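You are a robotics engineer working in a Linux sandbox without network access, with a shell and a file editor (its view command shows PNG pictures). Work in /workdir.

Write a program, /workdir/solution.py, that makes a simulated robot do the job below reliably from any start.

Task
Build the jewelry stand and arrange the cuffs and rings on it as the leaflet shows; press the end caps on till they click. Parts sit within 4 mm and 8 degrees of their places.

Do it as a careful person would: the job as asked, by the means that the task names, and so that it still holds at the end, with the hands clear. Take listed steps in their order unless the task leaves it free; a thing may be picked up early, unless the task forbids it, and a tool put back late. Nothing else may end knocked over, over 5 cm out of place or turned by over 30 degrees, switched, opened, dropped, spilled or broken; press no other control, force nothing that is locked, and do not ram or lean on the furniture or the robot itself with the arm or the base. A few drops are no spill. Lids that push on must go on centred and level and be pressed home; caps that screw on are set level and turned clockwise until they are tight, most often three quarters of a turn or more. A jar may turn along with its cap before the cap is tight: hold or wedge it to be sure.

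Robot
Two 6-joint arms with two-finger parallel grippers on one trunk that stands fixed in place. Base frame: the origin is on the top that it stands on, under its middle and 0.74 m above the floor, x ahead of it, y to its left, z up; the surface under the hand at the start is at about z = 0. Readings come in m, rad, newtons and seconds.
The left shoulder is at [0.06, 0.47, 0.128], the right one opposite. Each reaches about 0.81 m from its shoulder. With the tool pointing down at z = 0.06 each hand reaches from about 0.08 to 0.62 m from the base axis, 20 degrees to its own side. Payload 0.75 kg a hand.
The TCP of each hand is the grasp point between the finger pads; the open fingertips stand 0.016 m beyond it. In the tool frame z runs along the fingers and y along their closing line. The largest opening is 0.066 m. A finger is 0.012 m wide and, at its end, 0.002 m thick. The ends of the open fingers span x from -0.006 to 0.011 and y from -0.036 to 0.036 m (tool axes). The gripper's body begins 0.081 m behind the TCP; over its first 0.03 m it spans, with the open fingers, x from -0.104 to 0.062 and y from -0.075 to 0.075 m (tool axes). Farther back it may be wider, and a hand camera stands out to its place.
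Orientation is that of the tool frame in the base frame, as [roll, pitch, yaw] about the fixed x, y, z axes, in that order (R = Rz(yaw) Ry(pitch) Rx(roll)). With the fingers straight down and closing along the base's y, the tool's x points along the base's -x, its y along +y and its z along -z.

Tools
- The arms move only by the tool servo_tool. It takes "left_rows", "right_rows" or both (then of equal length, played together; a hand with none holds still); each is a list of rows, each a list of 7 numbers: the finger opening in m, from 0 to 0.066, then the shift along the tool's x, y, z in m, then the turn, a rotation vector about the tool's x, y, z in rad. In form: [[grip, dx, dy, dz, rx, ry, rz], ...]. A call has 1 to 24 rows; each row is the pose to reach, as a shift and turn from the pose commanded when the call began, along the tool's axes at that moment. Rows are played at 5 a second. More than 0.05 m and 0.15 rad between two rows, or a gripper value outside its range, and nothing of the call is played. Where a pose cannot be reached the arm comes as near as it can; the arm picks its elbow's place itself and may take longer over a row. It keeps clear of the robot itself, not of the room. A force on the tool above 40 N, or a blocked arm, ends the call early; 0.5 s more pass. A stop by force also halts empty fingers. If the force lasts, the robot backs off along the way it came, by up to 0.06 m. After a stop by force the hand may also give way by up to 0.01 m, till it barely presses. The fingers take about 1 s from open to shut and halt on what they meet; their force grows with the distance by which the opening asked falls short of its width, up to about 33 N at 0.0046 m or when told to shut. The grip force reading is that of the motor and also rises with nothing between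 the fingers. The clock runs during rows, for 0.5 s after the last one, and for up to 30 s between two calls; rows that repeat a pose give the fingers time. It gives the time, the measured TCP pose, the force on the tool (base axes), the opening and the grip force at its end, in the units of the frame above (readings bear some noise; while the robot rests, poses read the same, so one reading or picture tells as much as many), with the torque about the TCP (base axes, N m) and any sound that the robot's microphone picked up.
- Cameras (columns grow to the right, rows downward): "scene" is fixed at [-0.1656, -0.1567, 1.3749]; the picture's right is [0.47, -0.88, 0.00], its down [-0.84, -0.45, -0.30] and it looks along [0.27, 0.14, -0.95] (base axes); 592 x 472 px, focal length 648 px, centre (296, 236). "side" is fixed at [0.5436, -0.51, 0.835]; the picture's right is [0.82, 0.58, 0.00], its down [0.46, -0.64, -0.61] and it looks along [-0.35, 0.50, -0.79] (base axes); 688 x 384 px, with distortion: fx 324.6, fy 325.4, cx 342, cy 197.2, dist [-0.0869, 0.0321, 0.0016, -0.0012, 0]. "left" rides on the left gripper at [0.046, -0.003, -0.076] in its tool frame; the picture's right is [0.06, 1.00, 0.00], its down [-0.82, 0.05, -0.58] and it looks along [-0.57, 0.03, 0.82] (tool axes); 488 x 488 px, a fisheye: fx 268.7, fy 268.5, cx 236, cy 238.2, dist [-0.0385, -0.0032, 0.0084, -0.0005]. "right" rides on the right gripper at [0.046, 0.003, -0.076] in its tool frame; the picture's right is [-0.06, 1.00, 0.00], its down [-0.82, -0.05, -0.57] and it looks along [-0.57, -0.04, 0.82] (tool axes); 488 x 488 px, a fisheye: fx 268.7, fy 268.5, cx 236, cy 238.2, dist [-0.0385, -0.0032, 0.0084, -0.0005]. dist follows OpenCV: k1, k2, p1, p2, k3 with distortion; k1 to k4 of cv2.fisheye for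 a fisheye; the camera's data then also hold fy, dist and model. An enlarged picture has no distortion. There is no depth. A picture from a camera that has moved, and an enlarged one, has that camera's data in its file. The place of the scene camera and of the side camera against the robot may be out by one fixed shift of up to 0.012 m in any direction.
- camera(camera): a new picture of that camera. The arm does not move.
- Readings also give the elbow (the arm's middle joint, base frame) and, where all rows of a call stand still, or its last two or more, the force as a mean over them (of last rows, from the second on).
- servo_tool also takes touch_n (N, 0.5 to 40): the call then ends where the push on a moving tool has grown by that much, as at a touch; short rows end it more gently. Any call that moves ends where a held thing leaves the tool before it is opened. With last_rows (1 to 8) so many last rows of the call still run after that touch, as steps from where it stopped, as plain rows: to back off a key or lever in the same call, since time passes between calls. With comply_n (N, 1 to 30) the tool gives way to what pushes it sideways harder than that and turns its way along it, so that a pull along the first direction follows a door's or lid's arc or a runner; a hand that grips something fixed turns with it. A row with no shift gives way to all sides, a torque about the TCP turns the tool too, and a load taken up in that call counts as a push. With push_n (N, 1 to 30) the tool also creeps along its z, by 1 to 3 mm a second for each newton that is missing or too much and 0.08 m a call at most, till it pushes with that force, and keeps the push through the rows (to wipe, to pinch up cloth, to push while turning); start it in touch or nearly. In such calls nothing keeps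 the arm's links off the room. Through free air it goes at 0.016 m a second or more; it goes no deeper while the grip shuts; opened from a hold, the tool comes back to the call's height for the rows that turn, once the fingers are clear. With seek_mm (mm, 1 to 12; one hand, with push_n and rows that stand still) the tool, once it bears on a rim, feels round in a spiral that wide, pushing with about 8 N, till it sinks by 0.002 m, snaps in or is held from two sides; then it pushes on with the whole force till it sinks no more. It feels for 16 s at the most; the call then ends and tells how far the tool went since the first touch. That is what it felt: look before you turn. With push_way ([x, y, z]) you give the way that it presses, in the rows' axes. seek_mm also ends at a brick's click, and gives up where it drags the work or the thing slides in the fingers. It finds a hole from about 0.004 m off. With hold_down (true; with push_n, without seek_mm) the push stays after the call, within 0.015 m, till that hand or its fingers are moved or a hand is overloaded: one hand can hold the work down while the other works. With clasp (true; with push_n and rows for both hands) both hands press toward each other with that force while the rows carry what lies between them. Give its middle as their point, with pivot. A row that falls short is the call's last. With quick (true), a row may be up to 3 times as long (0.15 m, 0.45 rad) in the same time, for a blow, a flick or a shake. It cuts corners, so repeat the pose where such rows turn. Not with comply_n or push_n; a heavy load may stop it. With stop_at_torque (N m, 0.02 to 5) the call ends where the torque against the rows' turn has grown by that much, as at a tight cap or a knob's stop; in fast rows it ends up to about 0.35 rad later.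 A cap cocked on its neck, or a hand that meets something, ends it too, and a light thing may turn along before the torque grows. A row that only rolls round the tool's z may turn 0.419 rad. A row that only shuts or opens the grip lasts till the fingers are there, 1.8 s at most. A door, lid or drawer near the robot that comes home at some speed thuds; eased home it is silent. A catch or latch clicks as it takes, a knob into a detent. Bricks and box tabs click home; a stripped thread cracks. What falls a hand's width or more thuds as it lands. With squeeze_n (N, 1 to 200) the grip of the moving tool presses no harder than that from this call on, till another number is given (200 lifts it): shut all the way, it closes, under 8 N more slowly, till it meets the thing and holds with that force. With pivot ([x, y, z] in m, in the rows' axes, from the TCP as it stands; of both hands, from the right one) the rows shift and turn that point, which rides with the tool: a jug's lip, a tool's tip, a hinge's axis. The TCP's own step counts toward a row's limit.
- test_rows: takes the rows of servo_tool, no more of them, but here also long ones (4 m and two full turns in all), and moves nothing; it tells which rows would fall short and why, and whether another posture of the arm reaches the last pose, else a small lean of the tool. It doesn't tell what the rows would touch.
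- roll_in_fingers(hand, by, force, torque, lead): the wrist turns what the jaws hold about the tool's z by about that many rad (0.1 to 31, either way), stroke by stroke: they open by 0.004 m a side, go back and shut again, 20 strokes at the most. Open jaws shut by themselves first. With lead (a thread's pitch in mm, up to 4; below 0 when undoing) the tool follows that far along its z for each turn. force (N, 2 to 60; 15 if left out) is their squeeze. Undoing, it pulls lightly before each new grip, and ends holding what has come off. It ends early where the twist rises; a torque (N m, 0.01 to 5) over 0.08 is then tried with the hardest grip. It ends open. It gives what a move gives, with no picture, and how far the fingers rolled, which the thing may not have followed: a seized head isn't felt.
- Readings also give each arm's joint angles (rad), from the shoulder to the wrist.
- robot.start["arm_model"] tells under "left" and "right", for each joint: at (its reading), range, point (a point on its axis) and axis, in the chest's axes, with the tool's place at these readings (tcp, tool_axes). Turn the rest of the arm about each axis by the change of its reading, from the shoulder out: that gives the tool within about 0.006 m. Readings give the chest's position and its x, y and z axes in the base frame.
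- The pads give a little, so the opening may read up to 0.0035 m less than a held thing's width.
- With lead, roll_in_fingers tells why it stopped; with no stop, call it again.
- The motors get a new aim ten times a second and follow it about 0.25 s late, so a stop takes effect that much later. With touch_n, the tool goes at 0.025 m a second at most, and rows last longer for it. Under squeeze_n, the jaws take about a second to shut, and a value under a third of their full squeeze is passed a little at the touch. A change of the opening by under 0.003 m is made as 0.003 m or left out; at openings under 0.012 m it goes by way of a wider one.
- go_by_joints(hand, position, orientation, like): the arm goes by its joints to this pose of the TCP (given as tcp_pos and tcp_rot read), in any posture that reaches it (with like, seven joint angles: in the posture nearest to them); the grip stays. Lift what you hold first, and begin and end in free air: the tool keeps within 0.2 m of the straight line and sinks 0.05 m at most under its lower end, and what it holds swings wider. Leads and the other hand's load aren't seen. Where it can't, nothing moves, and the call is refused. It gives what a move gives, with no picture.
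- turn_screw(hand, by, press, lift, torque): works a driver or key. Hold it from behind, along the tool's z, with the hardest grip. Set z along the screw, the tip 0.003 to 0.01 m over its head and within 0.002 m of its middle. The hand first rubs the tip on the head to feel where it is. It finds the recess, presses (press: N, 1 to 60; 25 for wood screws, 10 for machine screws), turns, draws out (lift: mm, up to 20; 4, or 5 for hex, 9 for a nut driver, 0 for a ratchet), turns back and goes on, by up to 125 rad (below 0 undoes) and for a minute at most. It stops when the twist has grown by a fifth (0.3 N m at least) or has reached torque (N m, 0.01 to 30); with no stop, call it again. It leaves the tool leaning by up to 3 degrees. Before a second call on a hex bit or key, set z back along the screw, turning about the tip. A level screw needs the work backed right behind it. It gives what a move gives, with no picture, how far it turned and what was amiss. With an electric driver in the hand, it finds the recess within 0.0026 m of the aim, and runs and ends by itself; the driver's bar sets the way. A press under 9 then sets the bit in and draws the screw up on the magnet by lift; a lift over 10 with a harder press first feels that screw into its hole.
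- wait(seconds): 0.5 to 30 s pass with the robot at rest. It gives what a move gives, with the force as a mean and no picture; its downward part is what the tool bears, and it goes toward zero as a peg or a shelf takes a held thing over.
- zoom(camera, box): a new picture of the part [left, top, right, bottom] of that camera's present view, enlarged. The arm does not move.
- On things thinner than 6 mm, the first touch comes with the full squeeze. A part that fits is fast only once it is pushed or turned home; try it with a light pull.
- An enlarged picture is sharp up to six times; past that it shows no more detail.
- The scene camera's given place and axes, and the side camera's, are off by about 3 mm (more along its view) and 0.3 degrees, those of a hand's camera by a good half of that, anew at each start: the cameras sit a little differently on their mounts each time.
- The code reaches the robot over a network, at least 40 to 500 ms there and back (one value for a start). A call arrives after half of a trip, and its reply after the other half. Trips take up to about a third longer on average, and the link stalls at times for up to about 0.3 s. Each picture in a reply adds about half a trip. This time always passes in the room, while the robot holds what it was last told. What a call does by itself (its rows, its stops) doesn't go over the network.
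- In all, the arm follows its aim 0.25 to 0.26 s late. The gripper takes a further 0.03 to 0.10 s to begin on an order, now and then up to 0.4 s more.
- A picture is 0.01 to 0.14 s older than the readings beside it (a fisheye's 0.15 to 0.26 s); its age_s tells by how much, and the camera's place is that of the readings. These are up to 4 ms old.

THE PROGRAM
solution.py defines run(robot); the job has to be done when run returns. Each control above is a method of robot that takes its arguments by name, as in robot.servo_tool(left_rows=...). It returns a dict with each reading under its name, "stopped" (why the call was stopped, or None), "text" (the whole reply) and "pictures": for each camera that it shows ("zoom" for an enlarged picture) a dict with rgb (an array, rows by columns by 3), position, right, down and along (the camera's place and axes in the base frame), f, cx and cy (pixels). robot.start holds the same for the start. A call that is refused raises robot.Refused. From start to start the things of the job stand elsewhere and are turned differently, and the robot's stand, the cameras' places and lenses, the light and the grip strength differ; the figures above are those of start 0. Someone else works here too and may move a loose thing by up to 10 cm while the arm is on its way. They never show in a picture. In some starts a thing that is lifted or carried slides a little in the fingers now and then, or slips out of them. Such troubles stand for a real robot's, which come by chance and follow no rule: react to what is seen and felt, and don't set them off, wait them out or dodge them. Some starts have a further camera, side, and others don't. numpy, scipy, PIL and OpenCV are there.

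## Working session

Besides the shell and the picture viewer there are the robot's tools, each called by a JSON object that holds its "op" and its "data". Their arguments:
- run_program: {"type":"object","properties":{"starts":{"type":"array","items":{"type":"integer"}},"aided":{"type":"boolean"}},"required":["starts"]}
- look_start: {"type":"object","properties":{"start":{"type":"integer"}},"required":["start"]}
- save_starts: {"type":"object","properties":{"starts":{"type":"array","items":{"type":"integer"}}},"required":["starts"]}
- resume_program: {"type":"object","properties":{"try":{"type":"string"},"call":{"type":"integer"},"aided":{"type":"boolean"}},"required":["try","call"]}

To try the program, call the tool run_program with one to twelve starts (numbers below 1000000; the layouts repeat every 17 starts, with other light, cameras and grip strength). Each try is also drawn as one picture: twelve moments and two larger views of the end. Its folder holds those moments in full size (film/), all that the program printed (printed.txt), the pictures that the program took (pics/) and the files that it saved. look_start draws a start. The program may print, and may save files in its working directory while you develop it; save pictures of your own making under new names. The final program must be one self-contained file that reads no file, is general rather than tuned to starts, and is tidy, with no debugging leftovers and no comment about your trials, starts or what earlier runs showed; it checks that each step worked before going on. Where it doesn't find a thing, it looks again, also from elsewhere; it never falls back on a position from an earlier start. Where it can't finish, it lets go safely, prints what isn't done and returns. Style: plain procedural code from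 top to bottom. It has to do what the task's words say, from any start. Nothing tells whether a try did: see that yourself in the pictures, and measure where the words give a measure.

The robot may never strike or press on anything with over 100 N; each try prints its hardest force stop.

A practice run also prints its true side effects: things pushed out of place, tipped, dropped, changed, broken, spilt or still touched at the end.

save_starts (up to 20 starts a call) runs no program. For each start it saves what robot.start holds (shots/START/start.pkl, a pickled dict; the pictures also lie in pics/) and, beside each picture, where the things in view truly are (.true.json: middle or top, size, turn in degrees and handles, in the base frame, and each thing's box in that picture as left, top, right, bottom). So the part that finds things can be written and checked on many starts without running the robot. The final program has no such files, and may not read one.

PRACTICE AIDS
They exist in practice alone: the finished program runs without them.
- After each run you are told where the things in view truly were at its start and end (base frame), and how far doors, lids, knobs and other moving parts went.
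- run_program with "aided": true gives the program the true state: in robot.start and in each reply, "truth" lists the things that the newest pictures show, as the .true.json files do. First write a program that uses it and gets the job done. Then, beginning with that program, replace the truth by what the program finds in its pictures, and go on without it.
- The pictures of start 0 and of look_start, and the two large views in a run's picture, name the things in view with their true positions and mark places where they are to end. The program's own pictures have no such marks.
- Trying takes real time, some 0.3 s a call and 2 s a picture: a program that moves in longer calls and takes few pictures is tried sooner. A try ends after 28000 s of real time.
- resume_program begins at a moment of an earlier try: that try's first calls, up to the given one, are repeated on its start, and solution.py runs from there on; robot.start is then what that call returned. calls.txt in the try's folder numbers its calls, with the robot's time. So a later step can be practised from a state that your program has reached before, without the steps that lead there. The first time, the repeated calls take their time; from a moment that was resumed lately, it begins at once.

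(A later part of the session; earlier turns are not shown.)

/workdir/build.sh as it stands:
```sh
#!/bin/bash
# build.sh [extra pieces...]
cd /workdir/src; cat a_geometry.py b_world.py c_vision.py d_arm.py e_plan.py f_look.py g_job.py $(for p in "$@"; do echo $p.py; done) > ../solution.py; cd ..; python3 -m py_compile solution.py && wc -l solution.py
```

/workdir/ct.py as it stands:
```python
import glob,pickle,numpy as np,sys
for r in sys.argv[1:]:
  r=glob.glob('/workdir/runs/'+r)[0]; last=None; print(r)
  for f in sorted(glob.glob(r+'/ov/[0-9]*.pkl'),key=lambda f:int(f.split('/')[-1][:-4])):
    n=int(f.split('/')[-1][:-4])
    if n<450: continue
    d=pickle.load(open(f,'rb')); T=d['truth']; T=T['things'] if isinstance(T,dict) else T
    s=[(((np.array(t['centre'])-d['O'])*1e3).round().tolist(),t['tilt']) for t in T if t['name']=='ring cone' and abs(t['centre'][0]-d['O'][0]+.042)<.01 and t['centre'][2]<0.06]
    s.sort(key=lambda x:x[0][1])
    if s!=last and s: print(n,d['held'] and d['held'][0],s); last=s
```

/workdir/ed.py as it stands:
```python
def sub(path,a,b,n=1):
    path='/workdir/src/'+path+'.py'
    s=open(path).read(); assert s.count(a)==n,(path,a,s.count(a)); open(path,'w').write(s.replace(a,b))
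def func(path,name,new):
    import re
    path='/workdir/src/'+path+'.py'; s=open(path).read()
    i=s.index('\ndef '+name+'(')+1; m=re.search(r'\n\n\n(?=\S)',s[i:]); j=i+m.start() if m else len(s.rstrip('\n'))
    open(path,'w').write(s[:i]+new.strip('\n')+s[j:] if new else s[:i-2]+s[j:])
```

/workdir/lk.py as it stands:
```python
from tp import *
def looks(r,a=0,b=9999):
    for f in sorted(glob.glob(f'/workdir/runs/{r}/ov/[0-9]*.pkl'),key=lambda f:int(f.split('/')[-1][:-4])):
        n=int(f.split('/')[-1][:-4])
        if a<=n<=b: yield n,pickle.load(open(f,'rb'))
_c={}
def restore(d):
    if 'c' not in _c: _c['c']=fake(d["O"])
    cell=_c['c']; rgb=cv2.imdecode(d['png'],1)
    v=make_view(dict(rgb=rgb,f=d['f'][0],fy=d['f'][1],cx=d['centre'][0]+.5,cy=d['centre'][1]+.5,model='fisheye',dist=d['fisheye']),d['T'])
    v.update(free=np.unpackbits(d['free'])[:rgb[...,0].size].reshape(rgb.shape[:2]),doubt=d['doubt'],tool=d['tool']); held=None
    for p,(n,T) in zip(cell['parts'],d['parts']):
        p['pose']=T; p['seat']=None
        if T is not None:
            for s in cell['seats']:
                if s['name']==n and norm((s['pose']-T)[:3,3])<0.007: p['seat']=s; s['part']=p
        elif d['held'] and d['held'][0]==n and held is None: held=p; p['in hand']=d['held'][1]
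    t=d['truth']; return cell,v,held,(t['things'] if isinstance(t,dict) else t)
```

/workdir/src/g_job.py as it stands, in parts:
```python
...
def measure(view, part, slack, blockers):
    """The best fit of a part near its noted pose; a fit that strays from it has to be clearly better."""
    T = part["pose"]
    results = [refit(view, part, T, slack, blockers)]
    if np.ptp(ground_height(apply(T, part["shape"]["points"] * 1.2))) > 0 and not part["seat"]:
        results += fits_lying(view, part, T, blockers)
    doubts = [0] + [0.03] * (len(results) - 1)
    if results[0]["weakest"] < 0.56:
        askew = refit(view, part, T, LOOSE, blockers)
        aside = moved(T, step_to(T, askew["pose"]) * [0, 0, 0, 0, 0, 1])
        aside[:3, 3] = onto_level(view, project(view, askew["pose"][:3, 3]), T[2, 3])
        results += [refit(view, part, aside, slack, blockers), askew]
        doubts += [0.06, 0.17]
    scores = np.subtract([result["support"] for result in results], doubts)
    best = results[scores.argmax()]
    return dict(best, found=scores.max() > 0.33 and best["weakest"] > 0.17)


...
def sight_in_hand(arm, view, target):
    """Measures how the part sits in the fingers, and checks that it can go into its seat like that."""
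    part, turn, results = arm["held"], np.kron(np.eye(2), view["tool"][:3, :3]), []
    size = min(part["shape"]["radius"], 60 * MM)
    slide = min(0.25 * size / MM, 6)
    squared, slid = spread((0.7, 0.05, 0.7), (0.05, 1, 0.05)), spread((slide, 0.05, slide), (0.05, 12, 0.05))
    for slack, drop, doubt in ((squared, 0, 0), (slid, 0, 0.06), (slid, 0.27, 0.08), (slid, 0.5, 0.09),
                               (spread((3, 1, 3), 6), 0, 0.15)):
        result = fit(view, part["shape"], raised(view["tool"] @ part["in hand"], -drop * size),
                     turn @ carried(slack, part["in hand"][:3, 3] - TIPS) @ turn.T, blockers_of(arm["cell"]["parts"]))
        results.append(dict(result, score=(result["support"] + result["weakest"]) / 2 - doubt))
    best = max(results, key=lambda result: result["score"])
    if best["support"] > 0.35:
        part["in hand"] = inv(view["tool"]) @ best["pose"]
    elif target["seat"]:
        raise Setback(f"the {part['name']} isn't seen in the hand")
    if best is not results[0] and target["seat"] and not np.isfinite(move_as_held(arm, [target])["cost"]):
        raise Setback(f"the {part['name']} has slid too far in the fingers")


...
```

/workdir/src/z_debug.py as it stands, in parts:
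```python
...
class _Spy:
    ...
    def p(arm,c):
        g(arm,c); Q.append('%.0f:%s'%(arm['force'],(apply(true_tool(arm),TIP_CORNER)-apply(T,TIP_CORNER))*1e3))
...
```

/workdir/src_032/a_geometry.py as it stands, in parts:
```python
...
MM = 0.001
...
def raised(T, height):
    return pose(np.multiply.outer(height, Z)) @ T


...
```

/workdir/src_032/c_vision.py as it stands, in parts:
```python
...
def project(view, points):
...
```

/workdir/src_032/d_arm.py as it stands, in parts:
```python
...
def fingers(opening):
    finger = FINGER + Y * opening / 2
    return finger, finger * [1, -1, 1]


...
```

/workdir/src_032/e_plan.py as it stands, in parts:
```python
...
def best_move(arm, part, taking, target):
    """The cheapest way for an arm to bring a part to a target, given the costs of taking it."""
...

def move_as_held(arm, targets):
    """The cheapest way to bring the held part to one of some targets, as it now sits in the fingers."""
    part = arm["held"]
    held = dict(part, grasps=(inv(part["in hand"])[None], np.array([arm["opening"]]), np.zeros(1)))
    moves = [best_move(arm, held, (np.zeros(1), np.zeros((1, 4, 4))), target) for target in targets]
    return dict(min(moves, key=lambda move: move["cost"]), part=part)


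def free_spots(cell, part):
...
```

{"op": "resume_program", "data": {"try": "032_start1082", "call": 808, "aided": true}}

```text
start 1082: the program ran to its end; ended at 1760 s after 84 calls; force stops 0; side effects: none; picture: runs/033_start1082/film.png
truly, at the start (base frame, m): walnut upright middle [0.369, 0.489, 0.013], turned 90.0 degrees; walnut upright middle [0.275, 0.266, 0.064], turned -174.0 degrees; velvet bar middle [0.281, 0.394, 0.025], turned -97.0 degrees; gold cuff middle [0.415, -0.342, 0.028], turned -150.0 degrees; silver cuff middle [0.198, -0.087, 0.033], turned 149.0 degrees; black cuff middle [0.38, -0.105, 0.033], turned -136.0 degrees; teal cuff middle [0.349, -0.216, 0.033], turned 8.0 degrees; ring cone middle [0.45, -0.12, 0.047], turned -90.0 degrees; ring cone middle [0.45, -0.175, 0.047], turned -90.0 degrees; gold ring middle [0.426, -0.279, 0.014], turned 60.0 degrees; red ring middle [0.173, -0.239, 0.011], turned 94.0 degrees; silver ring middle [0.252, -0.003, 0.014], turned 142.0 degrees; green ring middle [0.224, -0.182, 0.014], turned 115.0 degrees; pink earring dish middle [0.21, 0.111, 0.022], turned 42.0 degrees; brass end cap middle [0.174, 0.23, 0.013], turned -140.0 degrees; brass end cap middle [0.221, 0.323, 0.016], turned -112.0 degrees
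truly, at the end (base frame, m): walnut upright middle [0.41, 0.146, 0.071], turned 90.0 degrees; walnut upright middle [0.41, -0.026, 0.071], turned -90.0 degrees; velvet bar middle [0.41, 0.059, 0.098], turned 90.0 degrees; gold cuff middle [0.41, 0.115, 0.093], turned 90.0 degrees; silver cuff middle [0.41, 0.078, 0.093], turned 90.0 degrees; black cuff middle [0.41, 0.043, 0.093], turned -90.0 degrees; teal cuff middle [0.41, 0.007, 0.093], turned 90.0 degrees; ring cone middle [0.333, -0.02, 0.049], turned -107.0 degrees; ring cone middle [0.333, 0.035, 0.049], turned -143.0 degrees; gold ring middle [0.332, 0.035, 0.034], turned -75.0 degrees; red ring middle [0.332, 0.035, 0.043], turned 54.0 degrees; silver ring middle [0.333, -0.02, 0.034], turned 108.0 degrees; green ring middle [0.333, -0.02, 0.043], turned -170.0 degrees; pink earring dish middle [0.339, 0.119, 0.029], turned 178.0 degrees; brass end cap middle [0.41, -0.026, 0.123], turned -90.0 degrees; brass end cap middle [0.41, 0.146, 0.123], turned -90.0 degrees
Done: both caps clicked, and all parts are in their places.
```

```bash
cd /workdir && python3 ct.py 033_start1082; grep -a -A22 "PINCH" runs/033_start1082/log.txt | cut -c1-170; grep -a "inspect walnut cone" runs/033_start1082/log.txt | cut -c1-250
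```

```text
/workdir/runs/033_start1082
811 None [([-42.0, -80.0, 49.0], 0), ([-45.0, -25.0, 50.0], 8)]
861 None [([-42.0, -80.0, 49.0], 0), ([-42.0, -25.0, 49.0], 0)]
1649 PLAN 842 a PINCH - [-45.  -25.6  48.1][  6.  -2. -46.]
1664     travel 844 l 15s q [-58.  26.  73.  -2.  71.  19.] miss [-2.8 -2.6  2.5 -0.6 -1.2  0.1] 
1665   look 846 l sup 0.66 len 0.53  corr [ 1.7 -4.8 -2.7] [-0.3  0.5  0.2] rest [ 0.1 -0.4 -0.4 -2.   5.2  2.7]
1669       glide 847 z92.7 miss [ 3.   0.   0.4 -2.3 -4.4  1.1] F [ 2.2 -2.   0.9] sag [ 0.4 -1.1 -1.1  0.8  2.4 -2.3] band [1.2 1.  1.  1.  0.7 0.5]
1670       glide 848 z92.7 miss [-0.3  1.  -2.5  3.5  2.1  2.3] F [ 0.3 -0.9 -0.7] sag [ 0.3 -1.5 -3.2  0.7  3.6 -1.6] band [1.2 1.  0.9 1.  1.  0.4]
1672       glide 849 z92.7 miss [-0.6  1.1 -1.4  5.2  2.6 -1.9] F [-0.7  0.6 -1. ] sag [ 0.3 -1.8 -4.2  0.5  2.8 -2.2] band [1.2 1.  0.9 1.  0.8 0.4]
1674       glide 850 z92.7 miss [ 0.4  0.3  0.1  2.4 -2.2 -1.2] F [ 0.1  0.5 -0.2] sag [ 0.4 -1.9 -3.8 -0.6  2.3 -2.3] band [1.2 1.  0.9 1.1 0.9 0.4]
1675   look 852 l sup 0.69 len 0.53  corr [-0.7  0.3 -1.2] [ 0.3  0.1 -0.2] rest [-0.3 -0.5 -0.4 -0.9  3.8  3.2]
1678       glide 853 z70.7 miss [-0.1 -0.7  0.8 -0.6  0.9  0.3] F [ 0.  -0.2 -0.1] sag [ 0.6 -2.2 -2.3 -0.3  1.1 -1.9] band [1.2 1.  1.  1.  1.1 0.5]
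1680       glide 854 z70.7 miss [ 1.1 -0.5  0.3 -1.5 -3.4  1.2] F [ 1.7 -1.3  0.6] sag [ 0.4 -2.6 -1.4 -1.1  1.7 -1.4] band [1.2 1.  1.1 0.9 1.  0.5]
1681       glide 855 z70.7 miss [-0.   0.3  0.   3.6  1.   0.4] F [0.5 0.  0.5] sag [ 0.5 -3.  -0.5 -1.7 -0.  -0.9] band [1.2 1.1 1.1 1.1 0.8 0.6]
1683     grip 0.0 -> 13.4 32.6
1685     grip 33.0 -> 33.4 0.1
1688       glide 858 z125.7 miss [ 0.3 -0.6  0.1 -5.7 -1.3 -2.3] F [ 1.8 -2.7 -0.1] 
1692     travel 859 l 4s q [-46.  19.  72.   2.  83.  29.] miss [ 1.8 -3.7  2.3 -3.5 -2.3  2.3] 
1693   look 861 l sup 0.73 len 0.96  corr [-3.  -2.8  1.6] [-0.4 -0.1 -0.3] rest [ 0.1 -0.4 -0.1  2.5  4.3 -0.2]
1699     travel 863 l 6s q [-50.   2. 115.   3.  42.  -5.] miss [ 3.   1.   1.1 -6.8 -2.5  8.8] 
1701   look 865 l sup 0.71 len 1.03  corr [-2.  -0.1 -1. ] [ 0.5 -0.3 -0. ] rest [-0.4 -0.1 -0.1  2.   0.3  1. ]
1706     travel 867 l 5s q [-59.   9. 104.   6.  46. -44.] miss [-2.7 -0.6 -0.1 -1.1  0.4 -2.9] 
1707   look 869 l sup 0.71 len 0.90  corr [ 0.6 -0.2 -0.9] [-0.6  0.6  0.5] rest [ 0.2 -0.6 -0.5 -0.1  0.3  1. ]
1712     travel 871 l 5s q [-54.   2.  93.   2.  78.  -4.] miss [-0.6 -2.7 -1.3  5.   0.7 -4.6] 
1714   look 873 l sup 0.79 len 0.84  corr [-0.2 -3.9 -0.5] [-0.1 -0.4 -0.7] rest [ 0.3 -0.2  0.3  0.2  3.7  0.7]
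1720     travel 874 l 6s q [  0. -23.  94.   0. 110.   0.] miss [ 1.8 -1.5  4.  -0.4  2.5 -3. ] 
1649   inspect walnut cone False 0.26/0.08/0 0.00/0.00/0 0.81/0.79/2 0.65/0.46/2 0.64/0.16/1 0.74/0.69/2 0.80/0.54/2 0.54/0.37/2 [-3.  -0.6 -0.9] err[ 0.  -0.6 -1.9] tilt 6/8
1649   inspect walnut cone True 0.68/0.49/2 0.00/0.00/0 0.00/0.00/0 0.73/0.54/2 0.45/0.33/1 0.74/0.66/2 0.00/0.00/0 0.55/0.42/2 [ 0.2  0.4 -0.1] err[ 0.2  0.4 -0.1] tilt 0/0
1760   inspect walnut cone True 0.00/0.00/0 0.00/0.00/0 0.73/0.60/2 0.68/0.57/2 0.63/0.43/1 0.71/0.66/2 0.74/0.68/2 0.63/0.49/2 [-0.6 -0.6 -0. ] err[-0.6 -0.6 -0. ] tilt 0/0
1760   inspect walnut cone True 0.69/0.50/1 0.00/0.00/0 0.00/0.00/0 0.72/0.55/2 0.42/0.27/1 0.72/0.65/2 0.75/0.71/2 0.57/0.45/2 [ 0.2  0.3 -0.1] err[ 0.2  0.3 -0.1] tilt 0/0
```

```bash
cd /workdir && awk '/PLAN 6[0-9][0-9] silver ring/,/PUT silver ring seated/' runs/032_start1079/log.txt | grep -av "glide" | cut -c1-170 | head -70; echo; awk '/PLAN 6[0-9][0-9] silver ring/,/PLAN 6[0-9][0-9] red/' runs/032_start1077/log.txt | grep -av "glide" | cut -c1-170 | head -60
```

```text
1096 PLAN 664 silver ring right cost 2.4 direct w22 tilts 1 0 6.3s
1107     travel 665 r 12s q [ 64.  16. 102.   0.  63.  16.] miss [-0.4 -2.1 -3.4 -4.   7.  -1.8] 
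1109   look 667 r sup 0.64 len 0.55  corr [3.2 6.7 0.7] [-0.1 -0.7 -0.3] rest [-0.5  0.5 -0.4 -3.5 -6.1 -0.8]
1109   sight 667 silver ring 0.47/0.39 0.71/0.67 0.44/0.33 moved [ -1.4  -0.   -1.1   8.1 -14.    0. ] [-141.9  -63.7   12.5][  9. -14.  -1.] err[ 1.1  1.3 -1.5] tilt 17/
1118   look 674 r sup 0.63 len 0.62  corr [ 2.2  4.1 -0.8] [-0.8 -0.5 -0.5] rest [ 0.1  0.5 -0.  -3.1 -5.5  0.5]
1118   sight 674 silver ring 0.38/0.33 0.43/0.38 0.39/0.34 moved [ 1.5  0.4 -0.  -0.2  0.  -0. ] [-140.4  -63.3   12.4][  8. -14.  -1.] err[ 2.6  1.7 -1.6] tilt 17/0
1118   tint silver ring -0.01 -0.08 0.22
1122     grip 0.0 -> 20.4 28.8
1132     travel 680 r 7s q [ 52.  19.  84.   1.  78. -87.] miss [-2.4  1.9  0.4  1.3  3.2  1.1] 
1133   look 682 r sup 0.69 len 0.91  corr [ 2.6 -2.2 -1.9] [0.4 0.3 0.2] rest [-0.2  0.2 -0.3 -2.5  2.   1.8]
1133 SETBACK 682 the silver ring has slid too far in the fingers
1133   inhand 682 0.53 0.79 0.71 0.70 0.76 slid [ 1.9 -0.  -2.5 -0.  15.9  0. ] err[-0.1  0.4  0.5] tilt 16/16
1137     grip 57.8 -> 58.1 0.0
1142 SETBACK 686 no place to put the silver ring down
1144 SETBACK 687 no place to put the silver ring down
1146 SETBACK 688 no place to put the silver ring down
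1151     travel 689 r 5s q [69. 32. 61.  1. 88. -4.] miss [-1.1  3.4 -0.7 -1.6  2.   0.9] 
1212   lower 734 8.0 of 0 [-139.3   42.5   15.4][-12.  11.  23.] err[-0.3  0.5  0.4] tilt 16/11
1213     grip 30.4 -> 30.3 0.0
1224     travel 738 r 8s q [  0. -23.  94.   0. 110.   0.] miss [-2.7 -3.   2.   0.4  4.   3.1] 
1224 search 748 1s
1224    found silver ring [-139.4   41.6   13.5][ 0. -0.  0.] m0.40 err[ 0.6 -0.4 -0.5] tilt 0/0
1224 PLAN 748 silver ring right cost 2.4 direct w22 tilts 0 0 8.1s
1246     travel 750 r 22s q [69. 34. 72.  1. 75.  6.] miss [ 2.8 12.2  0.3 -2.5  0.   5.5] 
1247   look 752 r sup 0.65 len 0.40  corr [-5.9 -7.3  0. ] [-1.9 -0.   0.3] rest [ 1.5  0.2 -0.8  5.5  6.6  0. ]
1247   sight 752 silver ring 0.56/0.52 0.57/0.55 0.56/0.53 moved [ 0.6 -0.4 -0.   0.  -0.  -0. ] [-138.7   41.2   13.5][ 0. -0.  0.] err[ 1.3 -0.8 -0.5] tilt 0/0
1253   look 757 r sup 0.65 len 0.38  corr [-1.6 -1.1 -1.3] [-0.  -0.4 -0. ] rest [ 1.5  0.4 -0.9  6.4  6.9  1.3]
1253   sight 757 silver ring 0.53/0.50 0.54/0.51 0.53/0.49 moved [ 0.1 -0.1  0.   0.  -0.  -0. ] [-138.6   41.1   13.5][ 0. -0.  0.] err[ 1.4 -0.9 -0.5] tilt 0/0
1253   tint silver ring 0.05 0.06 0.16
1258     grip 0.0 -> 21.1 29.5
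1266     travel 762 r 6s q [ 52.  19.  84.   0.  78. -86.] miss [-0.4  3.2 -9.   1.1  4.4 -6.5] 
1267   look 764 r sup 0.70 len 0.93  corr [ 5.4 -0.8 -2. ] [ 1.8  0.7 -0.1] rest [-0.  -0.  -0.3 -4.9  1.   1.9]
1267   inhand 764 0.50 0.79 0.79 0.79 0.78 slid [-1.6  0.  -0.2  0.   1.   0. ] err[ 0.3 -0.7  1. ] tilt 2/1
1267   aim 0.85 goal [0. 0. 0.] err[ 0.3 -0.7  1. ] tilt 2/1
1279   look 773 r sup 0.68 len 0.68  corr [-2.4 -0.6  2.5] [ 0.1 -0.1 -0.1] rest [-0.1 -0.1 -0.2 -1.7  1.3 -0.9]
1279   aim 0.88 goal [0. 0. 0.] err[ 0.5 -0.9  1.1] tilt 0/1
1301   lower 788 0.8 of 53 [-42.2 -79.4  34.3][-0. -0. 75.] err[ 0.8 -0.4  0.3] tilt 0/0
1304   look 791 r sup 0.64 len 0.35  corr [-1.9 -0.5  0.1] [ 0.1 -0.5 -0.2] rest [-0.2  0.2 -0.2  0.7  1.4 -0.7]
1304   aim 0.35 goal [0. 0. 0.] err[ 0.6 -0.5  0.8] tilt 0/1
1314     grip 30.7 -> 31.1 0.1
1318   look 802 r sup 0.65 len 0.61  corr [ 2.  -0.4  1.7] [-0.6 -0.1 -0.7] rest [ 0.4  0.1  0.3 -1.4  1.5 -2.2]
1318   sight 802 silver ring 0.56/0.46 0.64/0.52 0.48/0.34 moved [-0.1  0.8  0.  -0.  -0.  -0. ] [-41.1 -78.6  33.5][-0. -0. 75.] err[ 0.9  0.4 -0.5] tilt 0/0
1318 PUT silver ring seated [-41.1 -78.6  33.5][-0. -0. 75.]

1042 PLAN 613 silver ring right cost 2.5 direct w22 tilts 1 0 4.5s
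1054     travel 615 r 12s q [ 12.  -7. 132.   2.  50.  55.] miss [ 2.  -4.2  3.6 -2.  -3.   8.4] 
1055   look 617 r sup 0.79 len 0.15  corr [-0.6 -0.3  0.6] [-1.   1.   0.3] rest [ 0.7 -0.4 -0.3  0.3  0.3 -0.7]
1055   sight 617 silver ring 0.67/0.64 moved [-2.5  1.6  0.2 -0.1  0.1 -0. ] [ -45.2 -365.3   13.7][-1. -0.  0.] err[-0.2 -0.3 -0.3] tilt 1/0
1059   look 620 r sup 0.92 len 0.10 LOST corr [0.  0.2 0.3] [ 0.  -0.  -0.2] rest [ 0.6 -0.3 -0.3  0.2  0.2 -0.6]
1059   sight 620 silver ring 0.68/0.67 moved [-0.4  0.3  0.5 -0.1  0.  -0. ] [ -45.7 -365.    14.2][-1. -0.  0.] err[-0.7  0.   0.2] tilt 1/0
1059   tint silver ring 0.10 0.14 0.36
1064     grip 0.0 -> 21.3 32.8
1076     travel 626 r 10s q [ 53.  17.  87.   3.  72. -84.] miss [-0.9  3.9 -2.2  0.8  0.1 -5. ] 
1077   look 628 r sup 0.57 len 0.93  corr [-1.4 -3.2  1.6] [-0.3 -0.1 -0.7] rest [ 0.8 -0.3  0.4  1.3  3.  -1.5]
1077   inhand 628 0.58 0.59 0.59 0.58 0.60 slid [-0.1 -0.   1.2 -0.   1.6  0. ] err[0.6 0.6 0.3] tilt 1/1
1077   aim 0.79 goal [ 0.  0. -0.] err[0.6 0.6 0.3] tilt 1/1
1082   look 632 r sup 0.61 len 0.69  corr [-1.8 -3.6  1.4] [-0.3  0.1 -0.2] rest [ 1.1 -0.3  0.6  2.8  6.  -2.6]
1082   aim 0.84 goal [ 0.  0. -0.] err[1.2 0.5 0.5] tilt 0/1
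1097   lower 642 -0.2 of 53 [-41.7 -79.3  33.3][ -0.   0. 180.] err[ 0.3  0.7 -0.7] tilt 1/0
1100   look 645 r sup 0.68 len 0.31  corr [ 2.2 -3.9  1.2] [-0.5 -0.6  0.6] rest [ 1.5  0.2 -0.  -0.2  7.7 -2.8]
1100   aim 0.73 goal [ 0.  0. -0.] err[ 0.8  0.3 -0.4] tilt 0/1
1104     grip 31.3 -> 31.2 0.1
1108   look 651 r sup 0.68 len 0.51  corr [-0.9  0.2  0.3] [ 0.5  0.4 -0.3] rest [ 1.  -0.3  0.2  0.7  6.4 -2.7]
1108   sight 651 silver ring 0.46/0.33 0.66/0.54 0.48/0.44 moved [-0.8  2.5 -5.3  3.8 -3.5 -0. ] [-43.1 -77.1  28.2][ -4.   3. 180.] err[-0.1  2.9 -5.8] tilt 5/0
1108 PUT silver ring loose [-43.1 -77.1  28.2][ -4.   3. 180.]
1108 SETBACK 651 no way to take the silver ring
1118     grip 49.0 -> 48.9 0.1
1122     grip 40.2 -> 40.3 0.0
1133     travel 658 r 8s q [  0. -23.  94.   0. 110.   0.] miss [  3.8 -10.7   8.6  -0.7  -1.9   7.2] 
1133 search 674 0s
1133    found silver ring [-42.9 -80.   33.5][ 0.  0. -0.] m0.53 err[ 0.1 -0.  -0.5] tilt 0/0
1133 PLAN 674 red ring right cost 1.9 direct w22 tilts 0 0 4.4s
```

```bash
cd /workdir && cat > /tmp/c.py <<'E'
import sys; sys.path.insert(0,'/workdir')
from lk import *
out=[]
for r,n in (('032_start1079',667),('032_start1079',674),('032_start1079',752),('032_start1077',651)):
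    for _,d in looks(r,n,n):
        cell,v,held,t=restore(d); p=[p for p in cell['parts'] if p['name']=='silver ring'][0]
        c=project(v,p['pose'][:3,3]).astype(int)
        im=v['rgb'][c[1]-50:c[1]+50,c[0]-50:c[0]+50].astype(np.uint8)
        out.append(cv2.resize(im,None,fx=4,fy=4,interpolation=cv2.INTER_CUBIC))
cv2.imwrite('/tmp/m.png',np.hstack(out)[...,::-1])
E
python3 /tmp/c.py
```

```text
(no output)
```

View /tmp/m.png

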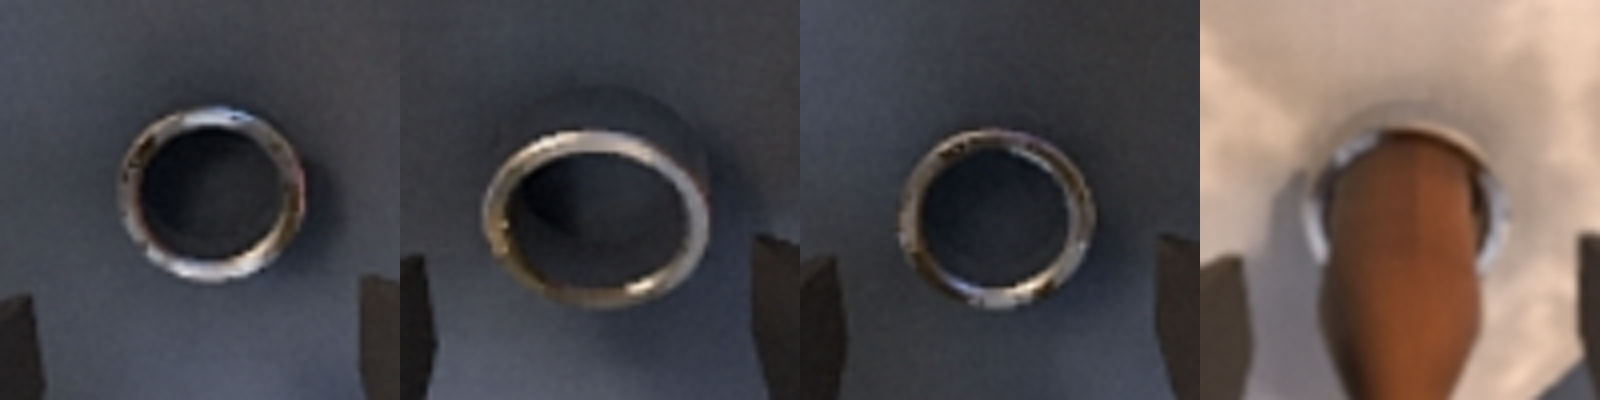

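```bash
cd /workdir && cat > e3.py <<'E'
from ed import *
sub('g_job','''    """The best fit of a part near its noted pose; a fit that strays from it has to be clearly better."""
''','''    """The best fit of a part near its noted pose; a fit that strays from it has to be clearly better.

    That goes doubly for a ring: its mirroring wall may show no edges, and a tilted fit hides the wall.
    """
''')
sub('g_job','doubts += [0.06, 0.17]','doubts += [0.06, 0.34 if part["kind"] == "ring" else 0.17]')
func('e_plan','move_as_held','''def move_as_held(arm, targets):
    """The cheapest way to bring the held part to one of some targets, or just over it, as it sits in the fingers."""
    part, taking = arm["held"], (np.zeros(1), np.zeros((1, 4, 4)))
    held = dict(part, grasps=(inv(part["in hand"])[None], np.array([arm["opening"]]), np.zeros(1)))
    moves = [dict(best_move(arm, held, taking, dict(target, pose=raised(target["pose"], 2 * MM))), target=target)
             for target in targets]
    return dict(min(moves, key=lambda move: move["cost"]), part=part)
''')
E
python3 e3.py && ./build.sh z_debug
```

```text
2183 solution.py
```

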